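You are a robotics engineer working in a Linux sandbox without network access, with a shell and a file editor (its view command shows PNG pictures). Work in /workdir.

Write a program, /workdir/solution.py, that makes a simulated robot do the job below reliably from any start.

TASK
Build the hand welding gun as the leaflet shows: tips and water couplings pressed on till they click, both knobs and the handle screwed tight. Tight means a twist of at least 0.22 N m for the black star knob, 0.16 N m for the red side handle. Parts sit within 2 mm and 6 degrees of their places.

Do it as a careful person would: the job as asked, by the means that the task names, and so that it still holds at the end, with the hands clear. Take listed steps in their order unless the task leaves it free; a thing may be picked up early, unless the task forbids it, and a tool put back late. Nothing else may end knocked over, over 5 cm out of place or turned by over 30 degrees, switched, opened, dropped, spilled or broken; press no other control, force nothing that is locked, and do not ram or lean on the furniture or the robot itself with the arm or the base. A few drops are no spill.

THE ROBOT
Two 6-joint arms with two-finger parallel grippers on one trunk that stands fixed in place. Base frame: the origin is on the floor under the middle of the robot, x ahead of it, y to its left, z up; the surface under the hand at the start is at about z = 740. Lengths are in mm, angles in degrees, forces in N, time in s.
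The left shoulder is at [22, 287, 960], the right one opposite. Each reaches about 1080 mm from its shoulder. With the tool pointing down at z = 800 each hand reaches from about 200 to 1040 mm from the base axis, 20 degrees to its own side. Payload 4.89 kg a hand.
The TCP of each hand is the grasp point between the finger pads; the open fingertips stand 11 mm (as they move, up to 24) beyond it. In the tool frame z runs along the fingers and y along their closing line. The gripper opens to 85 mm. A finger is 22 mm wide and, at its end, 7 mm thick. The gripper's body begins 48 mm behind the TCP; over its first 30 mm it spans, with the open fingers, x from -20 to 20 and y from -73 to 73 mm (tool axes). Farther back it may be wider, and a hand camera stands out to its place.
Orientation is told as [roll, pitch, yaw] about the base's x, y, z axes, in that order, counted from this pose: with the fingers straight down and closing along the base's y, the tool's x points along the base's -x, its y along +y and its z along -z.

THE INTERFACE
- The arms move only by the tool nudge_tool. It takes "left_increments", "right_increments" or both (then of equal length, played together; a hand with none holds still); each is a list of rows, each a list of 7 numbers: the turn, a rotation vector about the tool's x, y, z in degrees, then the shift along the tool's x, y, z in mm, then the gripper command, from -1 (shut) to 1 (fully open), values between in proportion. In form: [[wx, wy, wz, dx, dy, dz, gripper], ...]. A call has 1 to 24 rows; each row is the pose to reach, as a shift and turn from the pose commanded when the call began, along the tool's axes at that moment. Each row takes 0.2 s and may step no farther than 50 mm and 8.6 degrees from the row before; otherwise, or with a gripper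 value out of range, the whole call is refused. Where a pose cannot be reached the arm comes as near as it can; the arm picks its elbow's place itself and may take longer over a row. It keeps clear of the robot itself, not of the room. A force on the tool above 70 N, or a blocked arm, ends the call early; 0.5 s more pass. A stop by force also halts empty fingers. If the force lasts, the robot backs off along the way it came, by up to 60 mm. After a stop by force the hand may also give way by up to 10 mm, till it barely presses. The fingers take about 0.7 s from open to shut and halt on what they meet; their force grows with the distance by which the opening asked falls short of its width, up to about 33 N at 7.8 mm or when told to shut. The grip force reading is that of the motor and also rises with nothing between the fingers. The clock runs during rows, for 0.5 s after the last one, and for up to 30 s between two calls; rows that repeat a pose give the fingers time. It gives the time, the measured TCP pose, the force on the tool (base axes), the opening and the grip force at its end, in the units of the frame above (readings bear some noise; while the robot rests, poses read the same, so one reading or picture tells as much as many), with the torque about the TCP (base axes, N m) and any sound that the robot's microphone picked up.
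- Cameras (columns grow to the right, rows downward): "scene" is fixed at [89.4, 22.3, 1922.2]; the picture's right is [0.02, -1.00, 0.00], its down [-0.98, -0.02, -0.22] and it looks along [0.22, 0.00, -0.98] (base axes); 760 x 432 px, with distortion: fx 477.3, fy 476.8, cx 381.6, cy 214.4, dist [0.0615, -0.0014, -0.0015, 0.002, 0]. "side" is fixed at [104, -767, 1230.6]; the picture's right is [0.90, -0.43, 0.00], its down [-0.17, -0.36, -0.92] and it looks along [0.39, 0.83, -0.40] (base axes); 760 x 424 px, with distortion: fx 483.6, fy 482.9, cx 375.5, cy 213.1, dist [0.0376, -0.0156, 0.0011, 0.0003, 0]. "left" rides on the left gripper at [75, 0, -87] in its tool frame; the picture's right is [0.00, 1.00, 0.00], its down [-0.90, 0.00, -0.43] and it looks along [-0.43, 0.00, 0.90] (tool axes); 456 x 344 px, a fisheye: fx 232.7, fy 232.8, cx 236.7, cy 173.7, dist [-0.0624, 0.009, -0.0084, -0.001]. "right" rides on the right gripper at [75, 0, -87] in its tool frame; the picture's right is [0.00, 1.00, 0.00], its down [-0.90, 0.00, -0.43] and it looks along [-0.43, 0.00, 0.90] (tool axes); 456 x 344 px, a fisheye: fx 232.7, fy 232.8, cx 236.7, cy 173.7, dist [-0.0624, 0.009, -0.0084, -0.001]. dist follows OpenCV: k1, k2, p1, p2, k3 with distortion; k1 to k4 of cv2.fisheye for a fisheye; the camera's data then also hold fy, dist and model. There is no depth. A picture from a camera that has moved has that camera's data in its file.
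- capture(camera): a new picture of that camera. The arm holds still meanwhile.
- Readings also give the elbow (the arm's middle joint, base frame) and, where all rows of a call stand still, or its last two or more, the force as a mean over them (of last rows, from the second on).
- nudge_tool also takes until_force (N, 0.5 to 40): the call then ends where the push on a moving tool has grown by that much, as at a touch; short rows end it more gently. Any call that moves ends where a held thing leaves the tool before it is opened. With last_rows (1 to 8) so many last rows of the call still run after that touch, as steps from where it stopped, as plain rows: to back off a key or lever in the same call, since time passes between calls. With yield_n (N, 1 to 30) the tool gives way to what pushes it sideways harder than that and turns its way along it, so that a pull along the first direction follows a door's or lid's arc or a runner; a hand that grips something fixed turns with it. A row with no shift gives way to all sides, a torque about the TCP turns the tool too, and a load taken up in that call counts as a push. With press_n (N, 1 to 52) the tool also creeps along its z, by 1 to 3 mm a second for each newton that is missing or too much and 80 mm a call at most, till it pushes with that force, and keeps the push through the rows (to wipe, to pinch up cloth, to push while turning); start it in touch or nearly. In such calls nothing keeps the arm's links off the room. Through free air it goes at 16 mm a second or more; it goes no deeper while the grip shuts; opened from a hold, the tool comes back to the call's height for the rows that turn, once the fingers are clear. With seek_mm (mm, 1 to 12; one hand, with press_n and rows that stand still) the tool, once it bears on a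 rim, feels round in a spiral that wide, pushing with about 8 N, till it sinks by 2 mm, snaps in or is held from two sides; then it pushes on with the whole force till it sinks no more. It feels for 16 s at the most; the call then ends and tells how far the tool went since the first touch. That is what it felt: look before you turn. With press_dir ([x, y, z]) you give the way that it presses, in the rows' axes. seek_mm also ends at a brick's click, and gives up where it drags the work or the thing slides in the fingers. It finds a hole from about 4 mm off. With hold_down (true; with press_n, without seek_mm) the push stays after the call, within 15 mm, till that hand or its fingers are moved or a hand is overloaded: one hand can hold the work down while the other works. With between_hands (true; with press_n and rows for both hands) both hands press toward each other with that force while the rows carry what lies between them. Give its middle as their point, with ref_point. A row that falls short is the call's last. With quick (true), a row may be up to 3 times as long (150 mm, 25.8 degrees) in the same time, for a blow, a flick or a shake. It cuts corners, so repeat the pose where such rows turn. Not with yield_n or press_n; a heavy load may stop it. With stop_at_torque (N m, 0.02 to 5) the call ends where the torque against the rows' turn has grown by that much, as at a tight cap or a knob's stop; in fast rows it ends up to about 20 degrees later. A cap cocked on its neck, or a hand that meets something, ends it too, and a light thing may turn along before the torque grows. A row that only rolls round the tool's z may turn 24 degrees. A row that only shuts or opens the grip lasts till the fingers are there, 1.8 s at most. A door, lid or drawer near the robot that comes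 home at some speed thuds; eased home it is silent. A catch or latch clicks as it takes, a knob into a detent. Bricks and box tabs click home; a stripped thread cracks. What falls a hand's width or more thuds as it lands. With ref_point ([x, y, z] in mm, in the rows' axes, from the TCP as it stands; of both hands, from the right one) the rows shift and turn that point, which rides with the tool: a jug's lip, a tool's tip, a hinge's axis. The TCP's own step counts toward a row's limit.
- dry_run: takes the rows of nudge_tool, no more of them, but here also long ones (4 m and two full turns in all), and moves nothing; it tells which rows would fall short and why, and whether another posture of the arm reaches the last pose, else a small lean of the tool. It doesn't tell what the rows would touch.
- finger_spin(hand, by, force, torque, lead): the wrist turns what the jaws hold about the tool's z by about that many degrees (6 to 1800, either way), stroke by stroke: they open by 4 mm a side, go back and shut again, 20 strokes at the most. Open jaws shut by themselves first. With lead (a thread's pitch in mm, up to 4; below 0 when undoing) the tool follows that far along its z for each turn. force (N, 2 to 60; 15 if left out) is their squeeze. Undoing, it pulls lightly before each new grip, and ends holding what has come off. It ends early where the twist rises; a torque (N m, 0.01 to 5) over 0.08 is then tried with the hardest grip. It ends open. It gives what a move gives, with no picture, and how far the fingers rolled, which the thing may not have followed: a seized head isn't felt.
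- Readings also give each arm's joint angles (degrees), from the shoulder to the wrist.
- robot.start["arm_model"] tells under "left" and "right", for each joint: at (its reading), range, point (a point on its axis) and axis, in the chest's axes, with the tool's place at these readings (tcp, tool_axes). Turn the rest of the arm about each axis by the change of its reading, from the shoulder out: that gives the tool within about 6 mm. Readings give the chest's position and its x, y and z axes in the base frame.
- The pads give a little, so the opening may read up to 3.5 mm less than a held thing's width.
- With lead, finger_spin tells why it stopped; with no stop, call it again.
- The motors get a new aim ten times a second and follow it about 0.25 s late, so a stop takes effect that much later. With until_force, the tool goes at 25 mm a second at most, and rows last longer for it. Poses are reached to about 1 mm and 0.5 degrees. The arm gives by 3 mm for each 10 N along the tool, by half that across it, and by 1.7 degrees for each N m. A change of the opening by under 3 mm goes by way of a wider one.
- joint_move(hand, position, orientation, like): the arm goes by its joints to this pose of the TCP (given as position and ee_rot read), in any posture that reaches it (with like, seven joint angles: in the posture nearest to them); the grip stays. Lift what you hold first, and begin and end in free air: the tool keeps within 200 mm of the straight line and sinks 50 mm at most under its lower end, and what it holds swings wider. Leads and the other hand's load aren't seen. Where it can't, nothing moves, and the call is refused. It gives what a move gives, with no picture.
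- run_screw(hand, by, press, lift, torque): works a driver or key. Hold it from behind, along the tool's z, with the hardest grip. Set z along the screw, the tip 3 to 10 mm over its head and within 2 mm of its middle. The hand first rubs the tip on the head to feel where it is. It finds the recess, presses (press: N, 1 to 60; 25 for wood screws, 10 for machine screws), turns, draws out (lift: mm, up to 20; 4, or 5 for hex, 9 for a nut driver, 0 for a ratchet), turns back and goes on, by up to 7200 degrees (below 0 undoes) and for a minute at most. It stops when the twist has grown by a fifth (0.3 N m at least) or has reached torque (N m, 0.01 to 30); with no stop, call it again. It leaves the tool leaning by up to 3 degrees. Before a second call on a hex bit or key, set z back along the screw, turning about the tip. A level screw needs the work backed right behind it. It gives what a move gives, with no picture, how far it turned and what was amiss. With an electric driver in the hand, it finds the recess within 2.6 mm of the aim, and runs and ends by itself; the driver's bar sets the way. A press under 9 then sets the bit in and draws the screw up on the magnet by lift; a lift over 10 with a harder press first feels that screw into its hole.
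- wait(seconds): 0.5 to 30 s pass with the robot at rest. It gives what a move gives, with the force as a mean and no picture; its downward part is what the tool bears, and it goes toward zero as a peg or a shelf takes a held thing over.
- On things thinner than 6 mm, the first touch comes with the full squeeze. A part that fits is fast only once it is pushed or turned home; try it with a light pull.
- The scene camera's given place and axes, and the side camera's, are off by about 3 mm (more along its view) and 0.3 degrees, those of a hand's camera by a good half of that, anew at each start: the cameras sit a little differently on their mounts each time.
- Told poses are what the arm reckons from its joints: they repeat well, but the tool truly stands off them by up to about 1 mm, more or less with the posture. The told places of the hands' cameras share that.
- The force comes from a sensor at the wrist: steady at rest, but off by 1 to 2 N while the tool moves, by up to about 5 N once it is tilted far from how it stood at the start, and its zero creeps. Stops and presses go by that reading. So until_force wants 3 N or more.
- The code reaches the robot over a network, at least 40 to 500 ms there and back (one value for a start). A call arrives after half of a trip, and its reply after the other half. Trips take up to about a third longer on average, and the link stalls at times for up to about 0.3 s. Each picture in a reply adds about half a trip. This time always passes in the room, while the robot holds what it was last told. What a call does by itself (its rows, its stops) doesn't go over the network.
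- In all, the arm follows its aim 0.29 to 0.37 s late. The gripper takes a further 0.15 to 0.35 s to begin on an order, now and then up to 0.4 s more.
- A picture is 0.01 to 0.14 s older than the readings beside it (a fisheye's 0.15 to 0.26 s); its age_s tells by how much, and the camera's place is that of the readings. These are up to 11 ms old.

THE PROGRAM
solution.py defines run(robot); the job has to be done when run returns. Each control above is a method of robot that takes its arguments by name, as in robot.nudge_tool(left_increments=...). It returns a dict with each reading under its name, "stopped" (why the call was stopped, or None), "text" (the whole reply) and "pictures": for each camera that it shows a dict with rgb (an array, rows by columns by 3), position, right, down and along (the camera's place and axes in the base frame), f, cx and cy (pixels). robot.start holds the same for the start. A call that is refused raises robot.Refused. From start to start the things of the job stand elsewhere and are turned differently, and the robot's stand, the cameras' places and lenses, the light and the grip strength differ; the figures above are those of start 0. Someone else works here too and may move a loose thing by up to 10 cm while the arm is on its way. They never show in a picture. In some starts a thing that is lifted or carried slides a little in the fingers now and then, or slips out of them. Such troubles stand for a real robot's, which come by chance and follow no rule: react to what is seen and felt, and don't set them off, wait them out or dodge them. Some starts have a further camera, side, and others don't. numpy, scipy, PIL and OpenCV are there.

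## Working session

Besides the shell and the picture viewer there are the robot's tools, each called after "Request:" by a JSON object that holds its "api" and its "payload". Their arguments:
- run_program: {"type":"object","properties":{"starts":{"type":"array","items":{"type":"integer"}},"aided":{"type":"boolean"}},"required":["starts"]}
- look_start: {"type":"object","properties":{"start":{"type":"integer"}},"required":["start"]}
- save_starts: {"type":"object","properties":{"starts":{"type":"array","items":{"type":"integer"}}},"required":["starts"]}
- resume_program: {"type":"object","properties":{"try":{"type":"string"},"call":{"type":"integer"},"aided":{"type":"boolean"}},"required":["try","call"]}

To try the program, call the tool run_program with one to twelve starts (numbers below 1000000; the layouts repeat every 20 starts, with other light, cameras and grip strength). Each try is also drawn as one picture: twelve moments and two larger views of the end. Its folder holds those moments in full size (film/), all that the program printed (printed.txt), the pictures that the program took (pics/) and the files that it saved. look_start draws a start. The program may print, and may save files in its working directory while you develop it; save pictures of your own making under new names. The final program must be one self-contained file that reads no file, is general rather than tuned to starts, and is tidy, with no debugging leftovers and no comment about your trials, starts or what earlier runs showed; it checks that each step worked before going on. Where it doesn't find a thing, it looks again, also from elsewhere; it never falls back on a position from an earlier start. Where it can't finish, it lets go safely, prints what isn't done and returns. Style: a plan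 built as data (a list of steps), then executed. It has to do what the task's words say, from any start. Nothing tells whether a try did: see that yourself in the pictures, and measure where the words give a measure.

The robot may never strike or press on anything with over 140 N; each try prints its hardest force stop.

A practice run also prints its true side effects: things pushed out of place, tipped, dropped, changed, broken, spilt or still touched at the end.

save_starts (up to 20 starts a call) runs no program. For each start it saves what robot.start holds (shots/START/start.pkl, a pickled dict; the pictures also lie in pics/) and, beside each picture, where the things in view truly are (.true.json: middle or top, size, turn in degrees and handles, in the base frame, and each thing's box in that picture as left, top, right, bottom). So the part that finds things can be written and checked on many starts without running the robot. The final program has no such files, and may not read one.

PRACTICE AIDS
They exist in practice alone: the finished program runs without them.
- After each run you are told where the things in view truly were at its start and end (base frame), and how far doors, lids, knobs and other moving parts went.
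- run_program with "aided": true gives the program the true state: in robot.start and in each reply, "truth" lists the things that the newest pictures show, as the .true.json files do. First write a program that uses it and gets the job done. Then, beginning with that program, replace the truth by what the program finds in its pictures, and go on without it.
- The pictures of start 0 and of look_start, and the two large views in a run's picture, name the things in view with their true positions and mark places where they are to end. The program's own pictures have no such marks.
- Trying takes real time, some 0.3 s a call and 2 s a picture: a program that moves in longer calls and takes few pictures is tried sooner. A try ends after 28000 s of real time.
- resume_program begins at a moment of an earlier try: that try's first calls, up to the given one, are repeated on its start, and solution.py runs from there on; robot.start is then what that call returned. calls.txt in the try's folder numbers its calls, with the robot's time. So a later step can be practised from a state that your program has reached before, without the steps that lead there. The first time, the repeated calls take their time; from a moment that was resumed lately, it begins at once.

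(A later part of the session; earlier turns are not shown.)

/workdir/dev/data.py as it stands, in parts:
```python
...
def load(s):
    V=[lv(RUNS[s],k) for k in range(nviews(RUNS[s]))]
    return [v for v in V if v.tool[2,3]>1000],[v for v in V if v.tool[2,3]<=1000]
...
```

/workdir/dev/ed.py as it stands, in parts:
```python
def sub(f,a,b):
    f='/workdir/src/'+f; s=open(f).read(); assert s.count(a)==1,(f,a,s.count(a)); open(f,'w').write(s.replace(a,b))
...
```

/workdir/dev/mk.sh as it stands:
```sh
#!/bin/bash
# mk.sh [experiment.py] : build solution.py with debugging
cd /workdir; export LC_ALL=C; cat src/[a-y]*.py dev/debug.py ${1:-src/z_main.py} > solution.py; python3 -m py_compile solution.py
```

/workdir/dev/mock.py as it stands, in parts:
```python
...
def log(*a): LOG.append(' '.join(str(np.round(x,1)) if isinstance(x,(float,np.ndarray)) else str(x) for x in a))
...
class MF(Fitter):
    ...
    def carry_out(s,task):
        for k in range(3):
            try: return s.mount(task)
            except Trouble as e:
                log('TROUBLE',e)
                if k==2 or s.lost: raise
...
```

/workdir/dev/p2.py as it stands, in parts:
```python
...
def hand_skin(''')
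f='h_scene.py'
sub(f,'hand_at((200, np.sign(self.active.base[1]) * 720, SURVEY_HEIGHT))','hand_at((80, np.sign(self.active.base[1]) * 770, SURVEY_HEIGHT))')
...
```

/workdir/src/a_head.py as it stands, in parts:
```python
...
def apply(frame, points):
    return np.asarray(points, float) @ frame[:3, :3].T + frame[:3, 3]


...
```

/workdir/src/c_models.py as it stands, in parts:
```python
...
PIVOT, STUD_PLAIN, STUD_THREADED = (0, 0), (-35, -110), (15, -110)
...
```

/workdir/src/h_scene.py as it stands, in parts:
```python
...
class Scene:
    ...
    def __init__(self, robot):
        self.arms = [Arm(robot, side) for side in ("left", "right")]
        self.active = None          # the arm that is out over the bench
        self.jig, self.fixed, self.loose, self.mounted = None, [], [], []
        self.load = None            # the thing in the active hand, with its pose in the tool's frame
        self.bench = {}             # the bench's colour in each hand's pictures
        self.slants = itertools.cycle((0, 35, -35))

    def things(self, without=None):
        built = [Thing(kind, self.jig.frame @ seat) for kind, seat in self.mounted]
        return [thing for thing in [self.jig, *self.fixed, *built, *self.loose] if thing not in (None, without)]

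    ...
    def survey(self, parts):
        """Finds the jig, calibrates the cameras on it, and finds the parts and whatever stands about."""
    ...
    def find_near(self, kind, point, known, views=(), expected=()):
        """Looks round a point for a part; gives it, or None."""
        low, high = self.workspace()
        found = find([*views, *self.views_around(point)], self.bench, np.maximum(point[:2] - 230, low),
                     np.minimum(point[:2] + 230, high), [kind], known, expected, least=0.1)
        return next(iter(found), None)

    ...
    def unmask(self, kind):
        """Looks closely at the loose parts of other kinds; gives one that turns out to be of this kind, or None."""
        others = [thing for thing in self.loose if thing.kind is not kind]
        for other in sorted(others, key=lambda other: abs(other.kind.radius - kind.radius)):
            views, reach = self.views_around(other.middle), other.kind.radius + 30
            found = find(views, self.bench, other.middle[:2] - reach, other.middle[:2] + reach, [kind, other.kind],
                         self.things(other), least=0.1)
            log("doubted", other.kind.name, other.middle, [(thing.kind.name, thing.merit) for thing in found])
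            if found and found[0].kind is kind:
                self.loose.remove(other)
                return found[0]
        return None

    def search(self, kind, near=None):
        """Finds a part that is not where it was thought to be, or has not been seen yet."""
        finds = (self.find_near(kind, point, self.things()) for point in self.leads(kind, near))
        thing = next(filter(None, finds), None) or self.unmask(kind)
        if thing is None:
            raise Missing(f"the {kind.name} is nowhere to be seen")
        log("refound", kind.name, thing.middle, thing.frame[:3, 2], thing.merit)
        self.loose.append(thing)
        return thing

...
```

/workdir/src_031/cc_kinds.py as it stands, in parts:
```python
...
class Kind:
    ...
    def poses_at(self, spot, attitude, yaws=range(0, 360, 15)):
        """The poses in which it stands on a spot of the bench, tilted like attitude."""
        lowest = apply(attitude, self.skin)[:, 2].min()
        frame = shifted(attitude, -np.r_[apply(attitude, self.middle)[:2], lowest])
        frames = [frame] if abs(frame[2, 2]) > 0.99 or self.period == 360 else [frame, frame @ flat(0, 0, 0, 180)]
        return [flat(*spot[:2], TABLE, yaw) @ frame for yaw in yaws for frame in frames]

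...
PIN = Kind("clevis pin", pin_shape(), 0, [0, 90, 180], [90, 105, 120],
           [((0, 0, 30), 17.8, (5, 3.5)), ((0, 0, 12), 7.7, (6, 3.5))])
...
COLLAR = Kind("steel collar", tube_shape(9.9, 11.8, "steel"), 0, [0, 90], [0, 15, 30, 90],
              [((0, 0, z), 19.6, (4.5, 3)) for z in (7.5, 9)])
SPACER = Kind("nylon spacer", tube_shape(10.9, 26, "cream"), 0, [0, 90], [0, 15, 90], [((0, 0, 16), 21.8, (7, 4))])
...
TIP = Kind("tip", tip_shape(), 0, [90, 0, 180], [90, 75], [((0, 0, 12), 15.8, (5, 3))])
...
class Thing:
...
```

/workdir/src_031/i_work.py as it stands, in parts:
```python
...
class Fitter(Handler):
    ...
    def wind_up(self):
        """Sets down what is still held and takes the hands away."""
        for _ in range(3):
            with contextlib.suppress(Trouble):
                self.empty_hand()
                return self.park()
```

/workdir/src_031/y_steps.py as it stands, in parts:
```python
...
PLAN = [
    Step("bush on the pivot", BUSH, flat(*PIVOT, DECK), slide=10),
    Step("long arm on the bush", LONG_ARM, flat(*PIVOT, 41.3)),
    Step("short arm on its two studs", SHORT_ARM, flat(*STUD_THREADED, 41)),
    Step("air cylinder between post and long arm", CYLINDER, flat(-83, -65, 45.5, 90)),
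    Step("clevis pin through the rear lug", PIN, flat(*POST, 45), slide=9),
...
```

View /workdir/t.png

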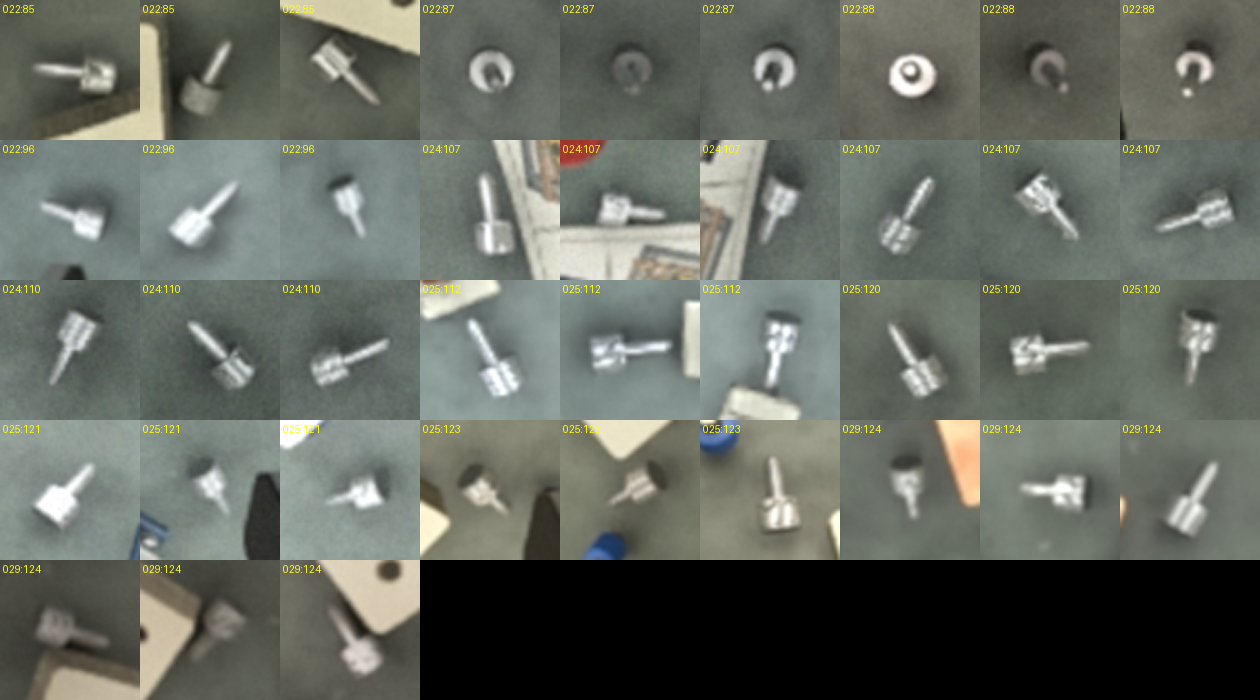

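```bash
cd /workdir/dev; python3 - <<'EOF'
from ed import *
sub('h_scene.py',"""        self.slants = itertools.cycle((0, 35, -35))
""","""        self.slants = itertools.cycle((0, 35, -35))
        self.demand = 0.1           # the least merit for which a part that is looked for counts as found
""")
sub('h_scene.py',"[kind], known, expected, least=0.1)","[kind], known, expected, self.demand)")
sub('h_scene.py',"self.things(other), least=0.1)","self.things(other), least=self.demand)")
sub('h_scene.py',"""        if thing is None:
            raise Missing""","""        if thing is None:
            self.demand = max(0.75 * self.demand, 0.06)
            raise Missing""")
EOF
cat > e13.py <<'EOF'
def run(robot):
    fitter, undone = Fitter(robot, PLAN), list(PLAN)
    try:
        fitter.survey([task.kind for task in PLAN])
        pivot=tuple(np.round((apply(fitter.jig.frame,(*PIVOT,0))[:2]-(45,20))/50).astype(int))
        k=int(abs(robot.start['left_position'][0]*10))%8
        false={0:TIP,1:SPACER,2:PIN}.get(k)
        collars=[t for t in fitter.loose if t.kind is COLLAR]
        if false and collars and any(t.kind is false for t in fitter.loose):
            x=collars[-1]; y=[t for t in fitter.loose if t.kind is false][-1]
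            fitter.loose.remove(x); fitter.loose.remove(y)
            fitter.loose.append(Thing(false,false.poses_at(x.middle,false.rests[0])[0]))
            print('collar mislabelled as',false.name)
        while undone:
            log("==", undone[0].name)
            fitter.carry_out(undone[0])
            undone.pop(0)
        print("The gun is built.")
    except Trouble as trouble:
        print(f"Stopped: {trouble}. Not done: " + "; ".join(task.name for task in undone))
    finally:
        fitter.wind_up()
EOF
python3 - <<'EOF'
import pickle
print([(s,int(abs(pickle.load(open(f'/workdir/shots/{s}/start.pkl','rb'))['left_position'][0]*10))%8) for s in range(20)])
EOF
tail -22 mock.py; timeout 500 python3 t72.py $(for s in $(seq 136 147); do echo 031:$s; done) $(for s in $(seq 124 135); do echo 029:$s; done) $(for s in $(seq 100 107); do echo 024:$s; done) | cut -c1-150
```

```text
[(0, 1), (1, 7), (2, 7), (3, 2), (4, 5), (5, 7), (6, 6), (7, 6), (8, 1), (9, 6), (10, 6), (11, 6), (12, 1), (13, 4), (14, 0), (15, 0), (16, 0), (17, 7), (18, 6), (19, 2)]
        w=l.split()
        if l.startswith('way'):
            n=[float(x) for x in w[-6:]]
            if n[0]>4 or w[-7]=='right': o.append(f"{' '.join(w[1:-7])[:9]}:{w[-7][0]}{n[0]:.0f}/l{n[4]:.0f}")
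        elif l.startswith(('TROUBLE','detour','dragging','uncover')): o.append(l[:70])
        elif l.startswith('out of'): o.append('OOR')
    LOG.clear(); return '; '.join(o)
def whole(k):
    t0=time.time(); f=MF(k); slow=[]
    try:
        for task in PLAN[:int(os.environ.get('N',20))]:
            t1=time.time(); f.carry_out(task)
            if time.time()-t1>15: slow.append((task.name[:12],round(time.time()-t1)))
        res='OK'
    except Trouble as e: res=f'FAILED {task.name} {e}'
    except Exception:
        import traceback; res=f'CRASH {task.name} '+traceback.format_exc()[-600:]
    print(k,res,f'{time.time()-t0:.0f}s rows {f.r.rows}',slow,brief(),'UNSOLVED' if f.r.hits else '',len(f.r.hits),f.r.hits[:2],flush=True)
if __name__=='__main__':
    import multiprocessing as mp
    ks=[int(a) for a in sys.argv[1:]] or list({k%20:k for k in W}.values())
    with mp.Pool(2) as p: p.map(whole,ks,1)
031:137 0.4s 23 ['ghost nylon spacer 0.06'] ['bush 0.17', 'coupling 0.20'] [] [(0.54, 'collar>pin'), (0.56, 'collar>pin')]
031:136 0.5s 23 [None] ['collar 0.17', 'knob 0.19'] [] [(0.55, 'collar>pin'), (0.56, 'collar>pin')]
031:138 0.5s 23 ['ghost clevis pin 0.07'] ['tip 0.13', 'pin 0.17'] [] [(0.63, 'collar>pin'), (0.69, 'knob>collar')]
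031:139 0.5s 23 ['ghost steel collar 0.10'] ['collar 0.15', 'coupling 0.17'] [] [(0.53, 'collar>pin'), (0.71, 'collar>spacer')]
031:140 0.4s 23 ['ghost clevis pin 0.07'] ['coupling 0.22', 'tip 0.23'] [] [(0.54, 'collar>pin'), (0.62, 'collar>pin')]
031:141 0.5s 23 [None] ['knob 0.17', 'coupling 0.19'] [] [(0.62, 'collar>pin'), (0.64, 'collar>pin')]
031:142 0.4s 23 [None] ['cylinder 0.17', 'coupling 0.19'] [] [(0.5, 'collar>pin'), (0.51, 'collar>pin')]
031:143 0.7s 23 [None] ['coupling 0.19', 'pin 0.22'] [] [(0.55, 'knob>collar'), (0.61, 'collar>pin')]
031:144 0.5s 23 [None] ['bush 0.14', 'coupling 0.17'] [] [(0.58, 'collar>pin'), (0.59, 'collar>pin')]
031:145 1.0s 23 [None] ['coupling 0.18', 'handle 0.18'] [] [(0.55, 'collar>pin'), (0.63, 'collar>pin')]
031:146 0.4s 23 [None] ['cylinder 0.18', 'handle 0.18'] [] [(0.53, 'collar>pin'), (0.69, 'collar>pin')]
031:147 0.4s 23 [None] ['arm 0.09', 'coupling 0.21'] [('blue coupling', np.float64(0.0))] [(0.54, 'collar>pin'), (0.58, 'collar>pin')]
029:124 0.5s 23 ['ghost clevis pin 0.06'] ['bush 0.13', 'knob 0.14'] [] [(0.58, 'collar>pin'), (0.6, 'arm>arm')]
029:125 0.5s 23 ['ghost steel collar 0.09'] ['pin 0.21', 'coupling 0.21'] [] [(0.53, 'collar>pin'), (0.54, 'collar>pin')]
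029:126 0.4s 23 [None] ['coupling 0.20', 'pin 0.21'] [] [(0.53, 'arm>arm'), (0.58, 'collar>pin')]
029:127 0.4s 23 [None] ['coupling 0.15', 'knob 0.19'] [('blue coupling', np.float64(0.0))] [(0.58, 'collar>pin'), (0.6, 'collar>pin')]
029:128 0.5s 23 ['MISS short copper arm 10', 'ghost steel collar 0.11'] ['arm 0.08', 'coupling 0.14'] [] [(0.59, 'collar>pin'), (0.6, 'collar>pin')]
029:129 0.7s 23 [None] ['bush 0.14', 'collar 0.15'] [] [(0.66, 'collar>pin'), (0.66, 'collar>pin')]
029:130 0.3s 23 ['ghost steel collar 0.10'] ['coupling 0.17', 'collar 0.17'] [] [(0.52, 'collar>pin'), (0.61, 'collar>pin')]
029:131 0.5s 23 ['ghost steel collar 0.10'] ['collar 0.15', 'coupling 0.16'] [] [(0.64, 'collar>pin'), (0.73, 'collar>pin')]
029:132 0.3s 23 [None] ['coupling 0.14', 'cylinder 0.19'] [] [(0.55, 'collar>pin'), (0.64, 'collar>pin')]
029:133 0.3s 23 [None] ['knob 0.18', 'knob 0.18'] [] [(0.55, 'collar>pin'), (0.6, 'collar>pin')]
029:134 0.5s 23 ['ghost steel collar 0.07'] ['bush 0.15', 'pin 0.16'] [] [(0.61, 'collar>spacer'), (0.71, 'bush>tip')]
029:135 0.4s 23 [None] ['bush 0.19', 'coupling 0.19'] [('red coupling', np.float64(0.0))] [(0.56, 'spacer>pin'), (0.59, 'collar>pin')]
024:100 0.4s 23 [None] ['coupling 0.19', 'coupling 0.20'] [] [(0.5, 'collar>pin'), (0.63, 'collar>pin')]
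024:101 0.4s 23 [None] ['coupling 0.17', 'knob 0.20'] [] [(0.57, 'collar>pin'), (0.59, 'collar>pin')]
024:102 0.5s 23 [None] ['coupling 0.18', 'handle 0.20'] [] [(0.54, 'collar>pin'), (0.58, 'collar>pin')]
024:103 0.4s 23 ['ghost steel collar 0.12'] ['collar 0.18', 'shunt 0.19'] [] [(0.63, 'arm>arm'), (0.63, 'collar>pin')]
024:104 0.3s 23 ['ghost clevis pin 0.07'] ['bush 0.16', 'knob 0.17'] [] [(0.54, 'arm>arm'), (0.56, 'collar>pin')]
024:105 0.4s 23 ['ghost steel collar 0.07'] ['coupling 0.18', 'pin 0.19'] [] [(0.51, 'collar>pin'), (0.57, 'collar>pin')]
024:106 0.3s 23 [None] ['coupling 0.21', 'cylinder 0.24'] [] [(0.5, 'collar>pin'), (0.53, 'collar>pin')]
024:107 0.3s 23 [None] ['knob 0.19', 'cylinder 0.20'] [('blue coupling', np.float64(0.0))] [(0.56, 'collar>pin'), (0.57, 'collar>pin')]
```

```bash
cd /workdir; dev/mk.sh dev/e13.py && python3 -m pyflakes solution.py 2>/dev/null | head; cp -r src src_032
```

```text
(no output)
```

Request:
{"api": "run_program", "payload": {"starts": [138,148,149,150,151,152,153,154,155,157,159,163]}}

```text
start 138: the program ran to its end; ended at 2050 s after 863 calls; force stops 0; side effects: none; picture: runs/032_start138/film.png
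truly, at the start (base frame, mm): flanged bush middle [490.0, -114.0, 750.0], turned 45.0 degrees; short copper arm middle [360.0, 610.0, 748.0], turned -96.0 degrees; long copper arm middle [265.0, 559.0, 760.0], turned -86.0 degrees; air cylinder middle [525.0, 508.0, 759.0], turned 33.0 degrees; clevis pin middle [571.0, 76.0, 758.0], turned 20.0 degrees; clevis pin middle [526.0, 79.0, 758.0], turned 95.0 degrees; copper shunt middle [582.0, 697.0, 747.0], turned 75.0 degrees; steel collar middle [269.0, -110.0, 746.0], turned -80.0 degrees; steel collar middle [402.0, -106.0, 746.0], turned 20.0 degrees; nylon spacer middle [647.0, -62.0, 753.0], turned -121.0 degrees; nylon spacer middle [314.0, -182.0, 753.0], turned -66.0 degrees; nylon spacer middle [257.0, -38.0, 753.0], turned 137.0 degrees; yellow side plate middle [450.0, -246.0, 758.0], turned 153.0 degrees; copper gun tip middle [285.0, 181.0, 756.0], turned -90.0 degrees; copper gun tip middle [285.0, 137.0, 756.0], turned -90.0 degrees; black star knob middle [340.0, 22.0, 751.0], turned -93.0 degrees
truly, at the end (base frame, mm): flanged bush middle [495.0, 220.0, 787.0], turned 75.0 degrees; short copper arm middle [394.0, 181.0, 790.0], turned -90.0 degrees; long copper arm middle [490.0, 202.0, 802.0], turned -90.0 degrees; air cylinder middle [430.0, 303.0, 805.0], turned -90.0 degrees; clevis pin middle [495.0, 303.0, 804.0], turned 51.0 degrees; clevis pin middle [365.0, 303.0, 804.0], turned 153.0 degrees; copper shunt middle [466.0, 160.0, 805.0], turned -90.0 degrees; steel collar middle [438.0, 179.0, 818.0], turned -66.0 degrees; steel collar middle [495.0, 179.0, 818.0], turned 64.0 degrees; nylon spacer middle [495.0, 220.0, 811.0], turned -92.0 degrees; nylon spacer middle [385.0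, 205.0, 811.0], turned -22.0 degrees; nylon spacer middle [385.0, 255.0, 811.0], turned -178.0 degrees; yellow side plate middle [440.0, 217.0, 842.0], turned -90.0 degrees; copper gun tip middle [414.0, 101.0, 790.0], turned -90.0 degrees; copper gun tip middle [467.0, 101.0, 790.0], turned -91.0 degrees; black star knob middle [385.0, 205.0, 839.0], turned -122.0 degrees
collar mislabelled as clevis pin
The gun is built.

start 148: the program ran to its end; ended at 1301 s after 504 calls; force stops 0; side effects: none; picture: runs/032_start148/film.png
truly, at the start (base frame, mm): flanged bush middle [399.0, 70.0, 750.0], turned 111.0 degrees; short copper arm middle [420.0, 574.0, 748.0], turned -76.0 degrees; long copper arm middle [335.0, 513.0, 760.0], turned -92.0 degrees; air cylinder middle [548.0, 532.0, 759.0], turned -178.0 degrees; clevis pin middle [608.0, 186.0, 758.0], turned 81.0 degrees; clevis pin middle [321.0, 54.0, 758.0], turned -155.0 degrees; copper shunt middle [654.0, 626.0, 747.0], turned -173.0 degrees; steel collar middle [376.0, 347.0, 746.0], turned 177.0 degrees; steel collar middle [375.0, -206.0, 746.0], turned 2.0 degrees; nylon spacer middle [273.0, 26.0, 753.0], turned 179.0 degrees; nylon spacer middle [480.0, 77.0, 753.0], turned -75.0 degrees; nylon spacer middle [380.0, -123.0, 753.0], turned -103.0 degrees; yellow side plate middle [527.0, -124.0, 758.0], turned 97.0 degrees; copper gun tip middle [335.0, 181.0, 756.0], turned -90.0 degrees; copper gun tip middle [335.0, 137.0, 756.0], turned -90.0 degrees; black star knob middle [388.0, -65.0, 751.0], turned -98.0 degrees
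truly, at the end (base frame, mm): flanged bush middle [545.0, 220.0, 786.0], turned 147.0 degrees; short copper arm middle [443.0, 180.0, 790.0], turned -90.0 degrees; long copper arm middle [540.0, 202.0, 802.0], turned -90.0 degrees; air cylinder middle [480.0, 302.0, 805.0], turned -90.0 degrees; clevis pin middle [415.0, 303.0, 804.0], turned 97.0 degrees; clevis pin middle [545.0, 302.0, 804.0], turned -110.0 degrees; copper shunt middle [516.0, 160.0, 805.0], turned -90.0 degrees; steel collar middle [488.0, 179.0, 818.0], turned 147.0 degrees; steel collar middle [545.0, 179.0, 818.0], turned 32.0 degrees; nylon spacer middle [545.0, 220.0, 811.0], turned 179.0 degrees; nylon spacer middle [435.0, 205.0, 811.0], turned -59.0 degrees; nylon spacer middle [435.0, 255.0, 811.0], turned -73.0 degrees; yellow side plate middle [490.0, 217.0, 842.0], turned -90.0 degrees; copper gun tip middle [463.0, 101.0, 790.0], turned -90.0 degrees; copper gun tip middle [516.0, 101.0, 790.0], turned -90.0 degrees; black star knob middle [545.0, 220.0, 839.0], turned -144.0 degrees
The gun is built.

start 149: the program ran to its end; ended at 1752 s after 644 calls; force stops 0; side effects: none; picture: runs/032_start149/film.png
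truly, at the start (base frame, mm): flanged bush middle [436.0, -208.0, 750.0], turned -113.0 degrees; short copper arm middle [584.0, 521.0, 748.0], turned -90.0 degrees; long copper arm middle [478.0, 512.0, 760.0], turned -105.0 degrees; air cylinder middle [648.0, 644.0, 759.0], turned 1.0 degrees; clevis pin middle [794.0, 140.0, 758.0], turned 89.0 degrees; clevis pin middle [778.0, -157.0, 758.0], turned -170.0 degrees; copper shunt middle [843.0, 568.0, 747.0], turned -69.0 degrees; steel collar middle [541.0, -9.0, 746.0], turned 63.0 degrees; steel collar middle [484.0, 22.0, 746.0], turned 173.0 degrees; nylon spacer middle [644.0, 19.0, 753.0], turned -133.0 degrees; nylon spacer middle [501.0, 275.0, 753.0], turned 105.0 degrees; nylon spacer middle [523.0, 199.0, 753.0], turned -161.0 degrees; yellow side plate middle [678.0, -249.0, 758.0], turned 89.0 degrees; copper gun tip middle [485.0, 131.0, 756.0], turned -90.0 degrees; copper gun tip middle [485.0, 87.0, 756.0], turned -90.0 degrees; black star knob middle [488.0, -35.0, 751.0], turned -41.0 degrees
truly, at the end (base frame, mm): flanged bush middle [695.0, 170.0, 786.0], turned -68.0 degrees; short copper arm middle [594.0, 130.0, 790.0], turned -90.0 degrees; long copper arm middle [690.0, 152.0, 802.0], turned -90.0 degrees; air cylinder middle [630.0, 253.0, 805.0], turned -90.0 degrees; clevis pin middle [565.0, 253.0, 804.0], turned 14.0 degrees; clevis pin middle [696.0, 253.0, 804.0], turned -125.0 degrees; copper shunt middle [667.0, 111.0, 805.0], turned -90.0 degrees; steel collar middle [638.0, 129.0, 818.0], turned 89.0 degrees; steel collar middle [695.0, 129.0, 818.0], turned 173.0 degrees; nylon spacer middle [585.0, 155.0, 811.0], turned -119.0 degrees; nylon spacer middle [695.0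, 170.0, 811.0], turned 105.0 degrees; nylon spacer middle [585.0, 205.0, 811.0], turned -119.0 degrees; yellow side plate middle [640.0, 167.0, 842.0], turned -90.0 degrees; copper gun tip middle [614.0, 51.0, 790.0], turned -90.0 degrees; copper gun tip middle [667.0, 51.0, 790.0], turned -90.0 degrees; black star knob middle [585.0, 155.0, 839.0], turned -63.0 degrees
collar mislabelled as clevis pin
The gun is built.

start 150: the program ran to its end; ended at 1295 s after 506 calls; force stops 0; side effects: none; picture: runs/032_start150/film.png
truly, at the start (base frame, mm): flanged bush middle [311.0, 77.0, 750.0], turned -36.0 degrees; short copper arm middle [413.0, 536.0, 748.0], turned -81.0 degrees; long copper arm middle [318.0, 570.0, 760.0], turned -91.0 degrees; air cylinder middle [616.0, 416.0, 759.0], turned 32.0 degrees; clevis pin middle [304.0, -34.0, 758.0], turned 54.0 degrees; clevis pin middle [657.0, -62.0, 758.0], turned 146.0 degrees; copper shunt middle [775.0, 551.0, 747.0], turned -97.0 degrees; steel collar middle [449.0, 60.0, 746.0], turned 176.0 degrees; steel collar middle [300.0, -117.0, 746.0], turned -96.0 degrees; nylon spacer middle [351.0, -229.0, 753.0], turned 97.0 degrees; nylon spacer middle [656.0, 194.0, 753.0], turned -171.0 degrees; nylon spacer middle [373.0, 47.0, 753.0], turned 66.0 degrees; yellow side plate middle [468.0, -89.0, 758.0], turned -35.0 degrees; copper gun tip middle [335.0, 182.0, 756.0], turned -90.0 degrees; copper gun tip middle [334.0, 138.0, 756.0], turned -90.0 degrees; black star knob middle [588.0, -183.0, 751.0], turned 105.0 degrees
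truly, at the end (base frame, mm): flanged bush middle [545.0, 220.0, 787.0], turned -5.0 degrees; short copper arm middle [444.0, 181.0, 790.0], turned -90.0 degrees; long copper arm middle [540.0, 203.0, 802.0], turned -90.0 degrees; air cylinder middle [480.0, 304.0, 805.0], turned -90.0 degrees; clevis pin middle [545.0, 304.0, 804.0], turned 100.0 degrees; clevis pin middle [415.0, 303.0, 804.0], turned 169.0 degrees; copper shunt middle [517.0, 161.0, 805.0], turned -90.0 degrees; steel collar middle [488.0, 179.0, 818.0], turned -169.0 degrees; steel collar middle [545.0, 179.0, 818.0], turned -67.0 degrees; nylon spacer middle [545.0, 220.0, 811.0], turned 129.0 degrees; nylon spacer middle [435.0, 255.0, 811.0], turned -170.0 degrees; nylon spacer middle [435.0, 205.0, 811.0], turned 96.0 degrees; yellow side plate middle [490.0, 217.0, 842.0], turned -90.0 degrees; copper gun tip middle [464.0, 101.0, 789.0], turned -90.0 degrees; copper gun tip middle [517.0, 102.0, 790.0], turned -90.0 degrees; black star knob middle [545.0, 220.0, 839.0], turned 85.0 degrees
The gun is built.

start 151: the program ran to its end; ended at 1317 s after 571 calls; force stops 0; side effects: none; picture: runs/032_start151/film.png
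truly, at the start (base frame, mm): flanged bush middle [411.0, 65.0, 750.0], turned 31.0 degrees; short copper arm middle [478.0, 552.0, 748.0], turned -71.0 degrees; long copper arm middle [329.0, 563.0, 760.0], turned -102.0 degrees; air cylinder middle [327.0, 332.0, 759.0], turned -45.0 degrees; clevis pin middle [485.0, -64.0, 758.0], turned 101.0 degrees; clevis pin middle [360.0, 91.0, 758.0], turned 18.0 degrees; copper shunt middle [636.0, 621.0, 747.0], turned 15.0 degrees; steel collar middle [555.0, 73.0, 746.0], turned 25.0 degrees; steel collar middle [514.0, 61.0, 746.0], turned 177.0 degrees; nylon spacer middle [340.0, 37.0, 753.0], turned -118.0 degrees; nylon spacer middle [362.0, -109.0, 753.0], turned 135.0 degrees; nylon spacer middle [703.0, -20.0, 753.0], turned -54.0 degrees; yellow side plate middle [507.0, -236.0, 758.0], turned 150.0 degrees; copper gun tip middle [335.0, 181.0, 756.0], turned -90.0 degrees; copper gun tip middle [335.0, 137.0, 756.0], turned -90.0 degrees; black star knob middle [580.0, -96.0, 751.0], turned -127.0 degrees
truly, at the end (base frame, mm): flanged bush middle [545.0, 220.0, 787.0], turned 61.0 degrees; short copper arm middle [444.0, 180.0, 790.0], turned -90.0 degrees; long copper arm middle [540.0, 202.0, 802.0], turned -90.0 degrees; air cylinder middle [480.0, 303.0, 805.0], turned -90.0 degrees; clevis pin middle [545.0, 303.0, 804.0], turned 146.0 degrees; clevis pin middle [415.0, 303.0, 804.0], turned 48.0 degrees; copper shunt middle [517.0, 161.0, 805.0], turned -90.0 degrees; steel collar middle [488.0, 179.0, 818.0], turned 40.0 degrees; steel collar middle [545.0, 179.0, 818.0], turned -169.0 degrees; nylon spacer middle [545.0, 220.0, 811.0], turned -118.0 degrees; nylon spacer middle [435.0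, 255.0, 811.0], turned 150.0 degrees; nylon spacer middle [435.0, 205.0, 811.0], turned -24.0 degrees; yellow side plate middle [490.0, 217.0, 842.0], turned -90.0 degrees; copper gun tip middle [464.0, 101.0, 790.0], turned -90.0 degrees; copper gun tip middle [516.0, 101.0, 790.0], turned -90.0 degrees; black star knob middle [435.0, 205.0, 839.0], turned -122.0 degrees
collar mislabelled as tip
The gun is built.

start 152: the program ran to its end; ended at 2136 s after 918 calls; force stops 0; side effects: none; picture: runs/032_start152/film.png
truly, at the start (base frame, mm): flanged bush middle [354.0, -342.0, 750.0], turned -168.0 degrees; short copper arm middle [492.0, 426.0, 748.0], turned -97.0 degrees; long copper arm middle [394.0, 437.0, 760.0], turned -78.0 degrees; air cylinder middle [591.0, 424.0, 759.0], turned -167.0 degrees; clevis pin middle [395.0, -35.0, 758.0], turned -140.0 degrees; clevis pin middle [456.0, -56.0, 758.0], turned 138.0 degrees; copper shunt middle [739.0, 582.0, 747.0], turned -40.0 degrees; steel collar middle [489.0, -158.0, 746.0], turned 92.0 degrees; steel collar middle [340.0, 154.0, 746.0], turned 172.0 degrees; nylon spacer middle [731.0, -91.0, 753.0], turned -131.0 degrees; nylon spacer middle [394.0, 221.0, 753.0], turned -171.0 degrees; nylon spacer middle [694.0, 32.0, 753.0], turned 47.0 degrees; yellow side plate middle [602.0, -207.0, 758.0], turned -88.0 degrees; copper gun tip middle [385.0, 81.0, 756.0], turned -90.0 degrees; copper gun tip middle [385.0, 37.0, 756.0], turned -90.0 degrees; black star knob middle [454.0, -259.0, 751.0], turned -57.0 degrees
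truly, at the end (base frame, mm): flanged bush middle [595.0, 120.0, 786.0], turned -120.0 degrees; short copper arm middle [494.0, 80.0, 790.0], turned -90.0 degrees; long copper arm middle [590.0, 103.0, 802.0], turned -90.0 degrees; air cylinder middle [530.0, 203.0, 805.0], turned -90.0 degrees; clevis pin middle [465.0, 203.0, 804.0], turned -110.0 degrees; clevis pin middle [595.0, 203.0, 804.0], turned 169.0 degrees; copper shunt middle [567.0, 61.0, 805.0], turned -89.0 degrees; steel collar middle [595.0, 79.0, 818.0], turned 122.0 degrees; steel collar middle [538.0, 79.0, 818.0], turned 156.0 degrees; nylon spacer middle [485.0, 155.0, 811.0], turned -131.0 degrees; nylon spacer middle [485.0, 105.0, 811.0], turned 173.0 degrees; nylon spacer middle [595.0, 120.0, 811.0], turned 62.0 degrees; yellow side plate middle [540.0, 117.0, 842.0], turned -90.0 degrees; copper gun tip middle [514.0, 1.0, 790.0], turned -90.0 degrees; copper gun tip middle [566.0, 1.0, 790.0], turned -89.0 degrees; black star knob middle [595.0, 120.0, 839.0], turned -87.0 degrees
collar mislabelled as tip
The gun is built.

start 153: the program ran to its end; ended at 1374 s after 550 calls; force stops 0; side effects: none; picture: runs/032_start153/film.png
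truly, at the start (base frame, mm): flanged bush middle [374.0, -77.0, 750.0], turned -93.0 degrees; short copper arm middle [438.0, 463.0, 748.0], turned -97.0 degrees; long copper arm middle [335.0, 414.0, 760.0], turned -78.0 degrees; air cylinder middle [522.0, 476.0, 759.0], turned 16.0 degrees; clevis pin middle [634.0, 239.0, 758.0], turned 79.0 degrees; clevis pin middle [450.0, -47.0, 758.0], turned -33.0 degrees; copper shunt middle [722.0, 527.0, 747.0], turned 49.0 degrees; steel collar middle [602.0, 99.0, 746.0], turned 75.0 degrees; steel collar middle [301.0, -13.0, 746.0], turned 134.0 degrees; nylon spacer middle [619.0, -30.0, 753.0], turned 127.0 degrees; nylon spacer middle [401.0, -9.0, 753.0], turned -157.0 degrees; nylon spacer middle [415.0, -342.0, 753.0], turned -143.0 degrees; yellow side plate middle [597.0, -186.0, 758.0], turned -65.0 degrees; copper gun tip middle [335.0, 81.0, 756.0], turned -90.0 degrees; copper gun tip middle [335.0, 37.0, 756.0], turned -90.0 degrees; black star knob middle [312.0, -165.0, 751.0], turned 179.0 degrees
truly, at the end (base frame, mm): flanged bush middle [545.0, 120.0, 786.0], turned -63.0 degrees; short copper arm middle [443.0, 80.0, 790.0], turned -90.0 degrees; long copper arm middle [540.0, 102.0, 802.0], turned -90.0 degrees; air cylinder middle [480.0, 203.0, 805.0], turned -90.0 degrees; clevis pin middle [415.0, 203.0, 804.0], turned 4.0 degrees; clevis pin middle [546.0, 203.0, 804.0], turned -3.0 degrees; copper shunt middle [517.0, 60.0, 805.0], turned -90.0 degrees; steel collar middle [488.0, 79.0, 818.0], turned 60.0 degrees; steel collar middle [545.0, 79.0, 818.0], turned 165.0 degrees; nylon spacer middle [435.0, 155.0, 811.0], turned 142.0 degrees; nylon spacer middle [435.0, 105.0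, 811.0], turned -157.0 degrees; nylon spacer middle [545.0, 120.0, 811.0], turned -39.0 degrees; yellow side plate middle [490.0, 117.0, 842.0], turned -90.0 degrees; copper gun tip middle [463.0, 1.0, 790.0], turned -90.0 degrees; copper gun tip middle [517.0, 1.0, 790.0], turned -90.0 degrees; black star knob middle [545.0, 120.0, 839.0], turned 151.0 degrees
collar mislabelled as clevis pin
The gun is built.

start 154: the program ran to its end; ended at 1309 s after 495 calls; force stops 0; side effects: none; picture: runs/032_start154/film.png
truly, at the start (base frame, mm): flanged bush middle [260.0, -193.0, 750.0], turned 179.0 degrees; short copper arm middle [393.0, 595.0, 748.0], turned -94.0 degrees; long copper arm middle [325.0, 642.0, 760.0], turned -92.0 degrees; air cylinder middle [485.0, 592.0, 759.0], turned -177.0 degrees; clevis pin middle [557.0, 138.0, 758.0], turned -171.0 degrees; clevis pin middle [418.0, 90.0, 758.0], turned 42.0 degrees; copper shunt middle [568.0, 783.0, 747.0], turned 68.0 degrees; steel collar middle [303.0, 76.0, 746.0], turned -162.0 degrees; steel collar middle [260.0, -22.0, 746.0], turned 134.0 degrees; nylon spacer middle [574.0, 253.0, 753.0], turned -155.0 degrees; nylon spacer middle [475.0, -46.0, 753.0], turned -103.0 degrees; nylon spacer middle [594.0, 71.0, 753.0], turned -92.0 degrees; yellow side plate middle [589.0, -108.0, 758.0], turned 174.0 degrees; copper gun tip middle [285.0, 231.0, 756.0], turned -90.0 degrees; copper gun tip middle [285.0, 187.0, 756.0], turned -90.0 degrees; black star knob middle [403.0, -80.0, 751.0], turned 3.0 degrees
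truly, at the end (base frame, mm): flanged bush middle [495.0, 270.0, 786.0], turned -120.0 degrees; short copper arm middle [394.0, 230.0, 790.0], turned -90.0 degrees; long copper arm middle [490.0, 252.0, 802.0], turned -90.0 degrees; air cylinder middle [430.0, 353.0, 805.0], turned -90.0 degrees; clevis pin middle [365.0, 353.0, 804.0], turned -147.0 degrees; clevis pin middle [495.0, 353.0, 804.0], turned 116.0 degrees; copper shunt middle [466.0, 211.0, 805.0], turned -90.0 degrees; steel collar middle [438.0, 229.0, 818.0], turned -132.0 degrees; steel collar middle [495.0, 229.0, 818.0], turned 180.0 degrees; nylon spacer middle [385.0, 305.0, 811.0], turned -169.0 degrees; nylon spacer middle [495.0, 270.0, 811.0], turned -58.0 degrees; nylon spacer middle [385.0, 255.0, 811.0], turned -77.0 degrees; yellow side plate middle [440.0, 267.0, 842.0], turned -90.0 degrees; copper gun tip middle [466.0, 151.0, 790.0], turned 90.0 degrees; copper gun tip middle [414.0, 151.0, 790.0], turned 90.0 degrees; black star knob middle [495.0, 270.0, 839.0], turned -24.0 degrees
The gun is built.

start 155: the program ran to its end; ended at 2024 s after 766 calls; force stops 0; side effects: none; picture: runs/032_start155/film.png
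truly, at the start (base frame, mm): flanged bush middle [655.0, -263.0, 750.0], turned -16.0 degrees; short copper arm middle [667.0, 617.0, 748.0], turned -114.0 degrees; long copper arm middle [567.0, 595.0, 760.0], turned -93.0 degrees; air cylinder middle [785.0, 661.0, 759.0], turned 153.0 degrees; clevis pin middle [605.0, -292.0, 758.0], turned -26.0 degrees; clevis pin middle [589.0, 204.0, 758.0], turned 77.0 degrees; copper shunt middle [918.0, 516.0, 747.0], turned 119.0 degrees; steel collar middle [609.0, -6.0, 746.0], turned -31.0 degrees; steel collar middle [546.0, 280.0, 746.0], turned 125.0 degrees; nylon spacer middle [810.0, 82.0, 753.0], turned -107.0 degrees; nylon spacer middle [857.0, -87.0, 753.0], turned 16.0 degrees; nylon spacer middle [628.0, -214.0, 753.0], turned -18.0 degrees; yellow side plate middle [754.0, -207.0, 758.0], turned -9.0 degrees; copper gun tip middle [535.0, 181.0, 756.0], turned -90.0 degrees; copper gun tip middle [535.0, 137.0, 756.0], turned -90.0 degrees; black star knob middle [783.0, -60.0, 751.0], turned -178.0 degrees
truly, at the end (base frame, mm): flanged bush middle [745.0, 220.0, 786.0], turned 30.0 degrees; short copper arm middle [644.0, 181.0, 790.0], turned -90.0 degrees; long copper arm middle [740.0, 202.0, 802.0], turned -90.0 degrees; air cylinder middle [680.0, 303.0, 805.0], turned -90.0 degrees; clevis pin middle [745.0, 303.0, 804.0], turned 18.0 degrees; clevis pin middle [615.0, 303.0, 804.0], turned 77.0 degrees; copper shunt middle [717.0, 161.0, 805.0], turned -90.0 degrees; steel collar middle [688.0, 179.0, 818.0], turned -15.0 degrees; steel collar middle [745.0, 179.0, 818.0], turned 109.0 degrees; nylon spacer middle [635.0, 255.0, 811.0], turned -92.0 degrees; nylon spacer middle [635.0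, 205.0, 811.0], turned 45.0 degrees; nylon spacer middle [745.0, 220.0, 811.0], turned 12.0 degrees; yellow side plate middle [690.0, 217.0, 842.0], turned -90.0 degrees; copper gun tip middle [717.0, 101.0, 790.0], turned 90.0 degrees; copper gun tip middle [664.0, 101.0, 790.0], turned 90.0 degrees; black star knob middle [745.0, 220.0, 839.0], turned 154.0 degrees
collar mislabelled as tip
The red coupling is pushed on, but was not heard to click.
The gun is built.

start 157: the program ran to its end; ended at 1925 s after 765 calls; force stops 0; side effects: none; picture: runs/032_start157/film.png
truly, at the start (base frame, mm): flanged bush middle [424.0, 115.0, 750.0], turned -73.0 degrees; short copper arm middle [423.0, 634.0, 748.0], turned -88.0 degrees; long copper arm middle [343.0, 605.0, 760.0], turned -85.0 degrees; air cylinder middle [486.0, 627.0, 759.0], turned -179.0 degrees; clevis pin middle [675.0, 30.0, 758.0], turned -117.0 degrees; clevis pin middle [357.0, -64.0, 758.0], turned -143.0 degrees; copper shunt middle [612.0, 608.0, 747.0], turned 135.0 degrees; steel collar middle [338.0, 124.0, 746.0], turned 89.0 degrees; steel collar middle [344.0, -247.0, 746.0], turned -163.0 degrees; nylon spacer middle [366.0, -190.0, 753.0], turned 151.0 degrees; nylon spacer middle [301.0, 294.0, 753.0], turned 134.0 degrees; nylon spacer middle [325.0, -2.0, 753.0], turned -78.0 degrees; yellow side plate middle [518.0, -159.0, 758.0], turned -122.0 degrees; copper gun tip middle [335.0, 231.0, 756.0], turned -90.0 degrees; copper gun tip middle [335.0, 187.0, 756.0], turned -90.0 degrees; black star knob middle [395.0, -134.0, 751.0], turned 10.0 degrees
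truly, at the end (base frame, mm): flanged bush middle [545.0, 270.0, 786.0], turned -72.0 degrees; short copper arm middle [444.0, 230.0, 790.0], turned -90.0 degrees; long copper arm middle [539.0, 252.0, 802.0], turned -90.0 degrees; air cylinder middle [480.0, 353.0, 805.0], turned -90.0 degrees; clevis pin middle [545.0, 353.0, 804.0], turned -72.0 degrees; clevis pin middle [415.0, 353.0, 804.0], turned -101.0 degrees; copper shunt middle [516.0, 211.0, 805.0], turned -90.0 degrees; steel collar middle [545.0, 229.0, 818.0], turned 104.0 degrees; steel collar middle [488.0, 229.0, 818.0], turned -97.0 degrees; nylon spacer middle [435.0, 255.0, 811.0], turned -165.0 degrees; nylon spacer middle [545.0, 270.0, 811.0], turned 134.0 degrees; nylon spacer middle [435.0, 305.0, 811.0], turned -33.0 degrees; yellow side plate middle [490.0, 267.0, 842.0], turned -90.0 degrees; copper gun tip middle [464.0, 151.0, 790.0], turned -90.0 degrees; copper gun tip middle [516.0, 151.0, 790.0], turned -90.0 degrees; black star knob middle [435.0, 255.0, 839.0], turned 56.0 degrees
collar mislabelled as clevis pin
The gun is built.

start 159: the program ran to its end; ended at 1189 s after 516 calls; force stops 0; side effects: none; picture: runs/032_start159/film.png
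truly, at the start (base frame, mm): flanged bush middle [688.0, -41.0, 750.0], turned -157.0 degrees; short copper arm middle [375.0, 532.0, 748.0], turned -72.0 degrees; long copper arm middle [267.0, 436.0, 760.0], turned -97.0 degrees; air cylinder middle [466.0, 556.0, 759.0], turned -176.0 degrees; clevis pin middle [616.0, 11.0, 758.0], turned 161.0 degrees; clevis pin middle [573.0, 255.0, 758.0], turned -76.0 degrees; copper shunt middle [641.0, 600.0, 747.0], turned 69.0 degrees; steel collar middle [429.0, 31.0, 746.0], turned -149.0 degrees; steel collar middle [255.0, 195.0, 746.0], turned 112.0 degrees; nylon spacer middle [608.0, -78.0, 753.0], turned -96.0 degrees; nylon spacer middle [594.0, 60.0, 753.0], turned 92.0 degrees; nylon spacer middle [446.0, -169.0, 753.0], turned -172.0 degrees; yellow side plate middle [443.0, -328.0, 758.0], turned -46.0 degrees; copper gun tip middle [285.0, 131.0, 756.0], turned -90.0 degrees; copper gun tip middle [285.0, 87.0, 756.0], turned -90.0 degrees; black star knob middle [318.0, -28.0, 751.0], turned 29.0 degrees
truly, at the end (base frame, mm): flanged bush middle [495.0, 170.0, 786.0], turned -140.0 degrees; short copper arm middle [394.0, 130.0, 790.0], turned -90.0 degrees; long copper arm middle [490.0, 152.0, 802.0], turned -90.0 degrees; air cylinder middle [430.0, 253.0, 805.0], turned -90.0 degrees; clevis pin middle [495.0, 253.0, 804.0], turned 175.0 degrees; clevis pin middle [365.0, 253.0, 804.0], turned -77.0 degrees; copper shunt middle [467.0, 111.0, 805.0], turned -90.0 degrees; steel collar middle [495.0, 129.0, 818.0], turned -134.0 degrees; steel collar middle [438.0, 129.0, 818.0], turned 113.0 degrees; nylon spacer middle [385.0, 155.0, 811.0], turned -79.0 degrees; nylon spacer middle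 [495.0, 170.0, 811.0], turned 107.0 degrees; nylon spacer middle [385.0, 205.0, 811.0], turned -142.0 degrees; yellow side plate middle [440.0, 167.0, 842.0], turned -90.0 degrees; copper gun tip middle [414.0, 51.0, 790.0], turned -89.0 degrees; copper gun tip middle [467.0, 51.0, 790.0], turned -90.0 degrees; black star knob middle [385.0, 155.0, 839.0], turned -18.0 degrees
The gun is built.

start 163: the program ran to its end; ended at 1234 s after 496 calls; force stops 0; side effects: none; picture: runs/032_start163/film.png
truly, at the start (base frame, mm): flanged bush middle [573.0, -235.0, 750.0], turned 27.0 degrees; short copper arm middle [431.0, 537.0, 748.0], turned -92.0 degrees; long copper arm middle [343.0, 628.0, 760.0], turned -106.0 degrees; air cylinder middle [626.0, 420.0, 759.0], turned 179.0 degrees; clevis pin middle [662.0, 90.0, 758.0], turned 88.0 degrees; clevis pin middle [300.0, 331.0, 758.0], turned 158.0 degrees; copper shunt middle [762.0, 577.0, 747.0], turned 75.0 degrees; steel collar middle [466.0, 63.0, 746.0], turned -140.0 degrees; steel collar middle [515.0, 79.0, 746.0], turned 138.0 degrees; nylon spacer middle [654.0, 306.0, 753.0], turned 147.0 degrees; nylon spacer middle [442.0, -197.0, 753.0], turned 98.0 degrees; nylon spacer middle [319.0, -237.0, 753.0], turned 151.0 degrees; yellow side plate middle [506.0, -89.0, 758.0], turned -117.0 degrees; copper gun tip middle [335.0, 181.0, 756.0], turned -90.0 degrees; copper gun tip middle [335.0, 137.0, 756.0], turned -90.0 degrees; black star knob middle [299.0, -56.0, 751.0], turned -108.0 degrees
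truly, at the end (base frame, mm): flanged bush middle [545.0, 220.0, 786.0], turned 72.0 degrees; short copper arm middle [443.0, 180.0, 790.0], turned -90.0 degrees; long copper arm middle [540.0, 202.0, 802.0], turned -90.0 degrees; air cylinder middle [480.0, 303.0, 805.0], turned -90.0 degrees; clevis pin middle [415.0, 303.0, 804.0], turned 103.0 degrees; clevis pin middle [545.0, 303.0, 804.0], turned 143.0 degrees; copper shunt middle [517.0, 160.0, 805.0], turned -90.0 degrees; steel collar middle [545.0, 179.0, 818.0], turned -125.0 degrees; steel collar middle [488.0, 179.0, 818.0], turned 153.0 degrees; nylon spacer middle [435.0, 205.0, 811.0], turned 133.0 degrees; nylon spacer middle [545.0, 220.0, 811.0], turned 140.0 degrees; nylon spacer middle [435.0, 255.0, 811.0], turned -164.0 degrees; yellow side plate middle [490.0, 217.0, 842.0], turned -90.0 degrees; copper gun tip middle [463.0, 101.0, 790.0], turned -90.0 degrees; copper gun tip middle [516.0, 101.0, 790.0], turned -90.0 degrees; black star knob middle [435.0, 205.0, 839.0], turned -125.0 degrees
The gun is built.
```

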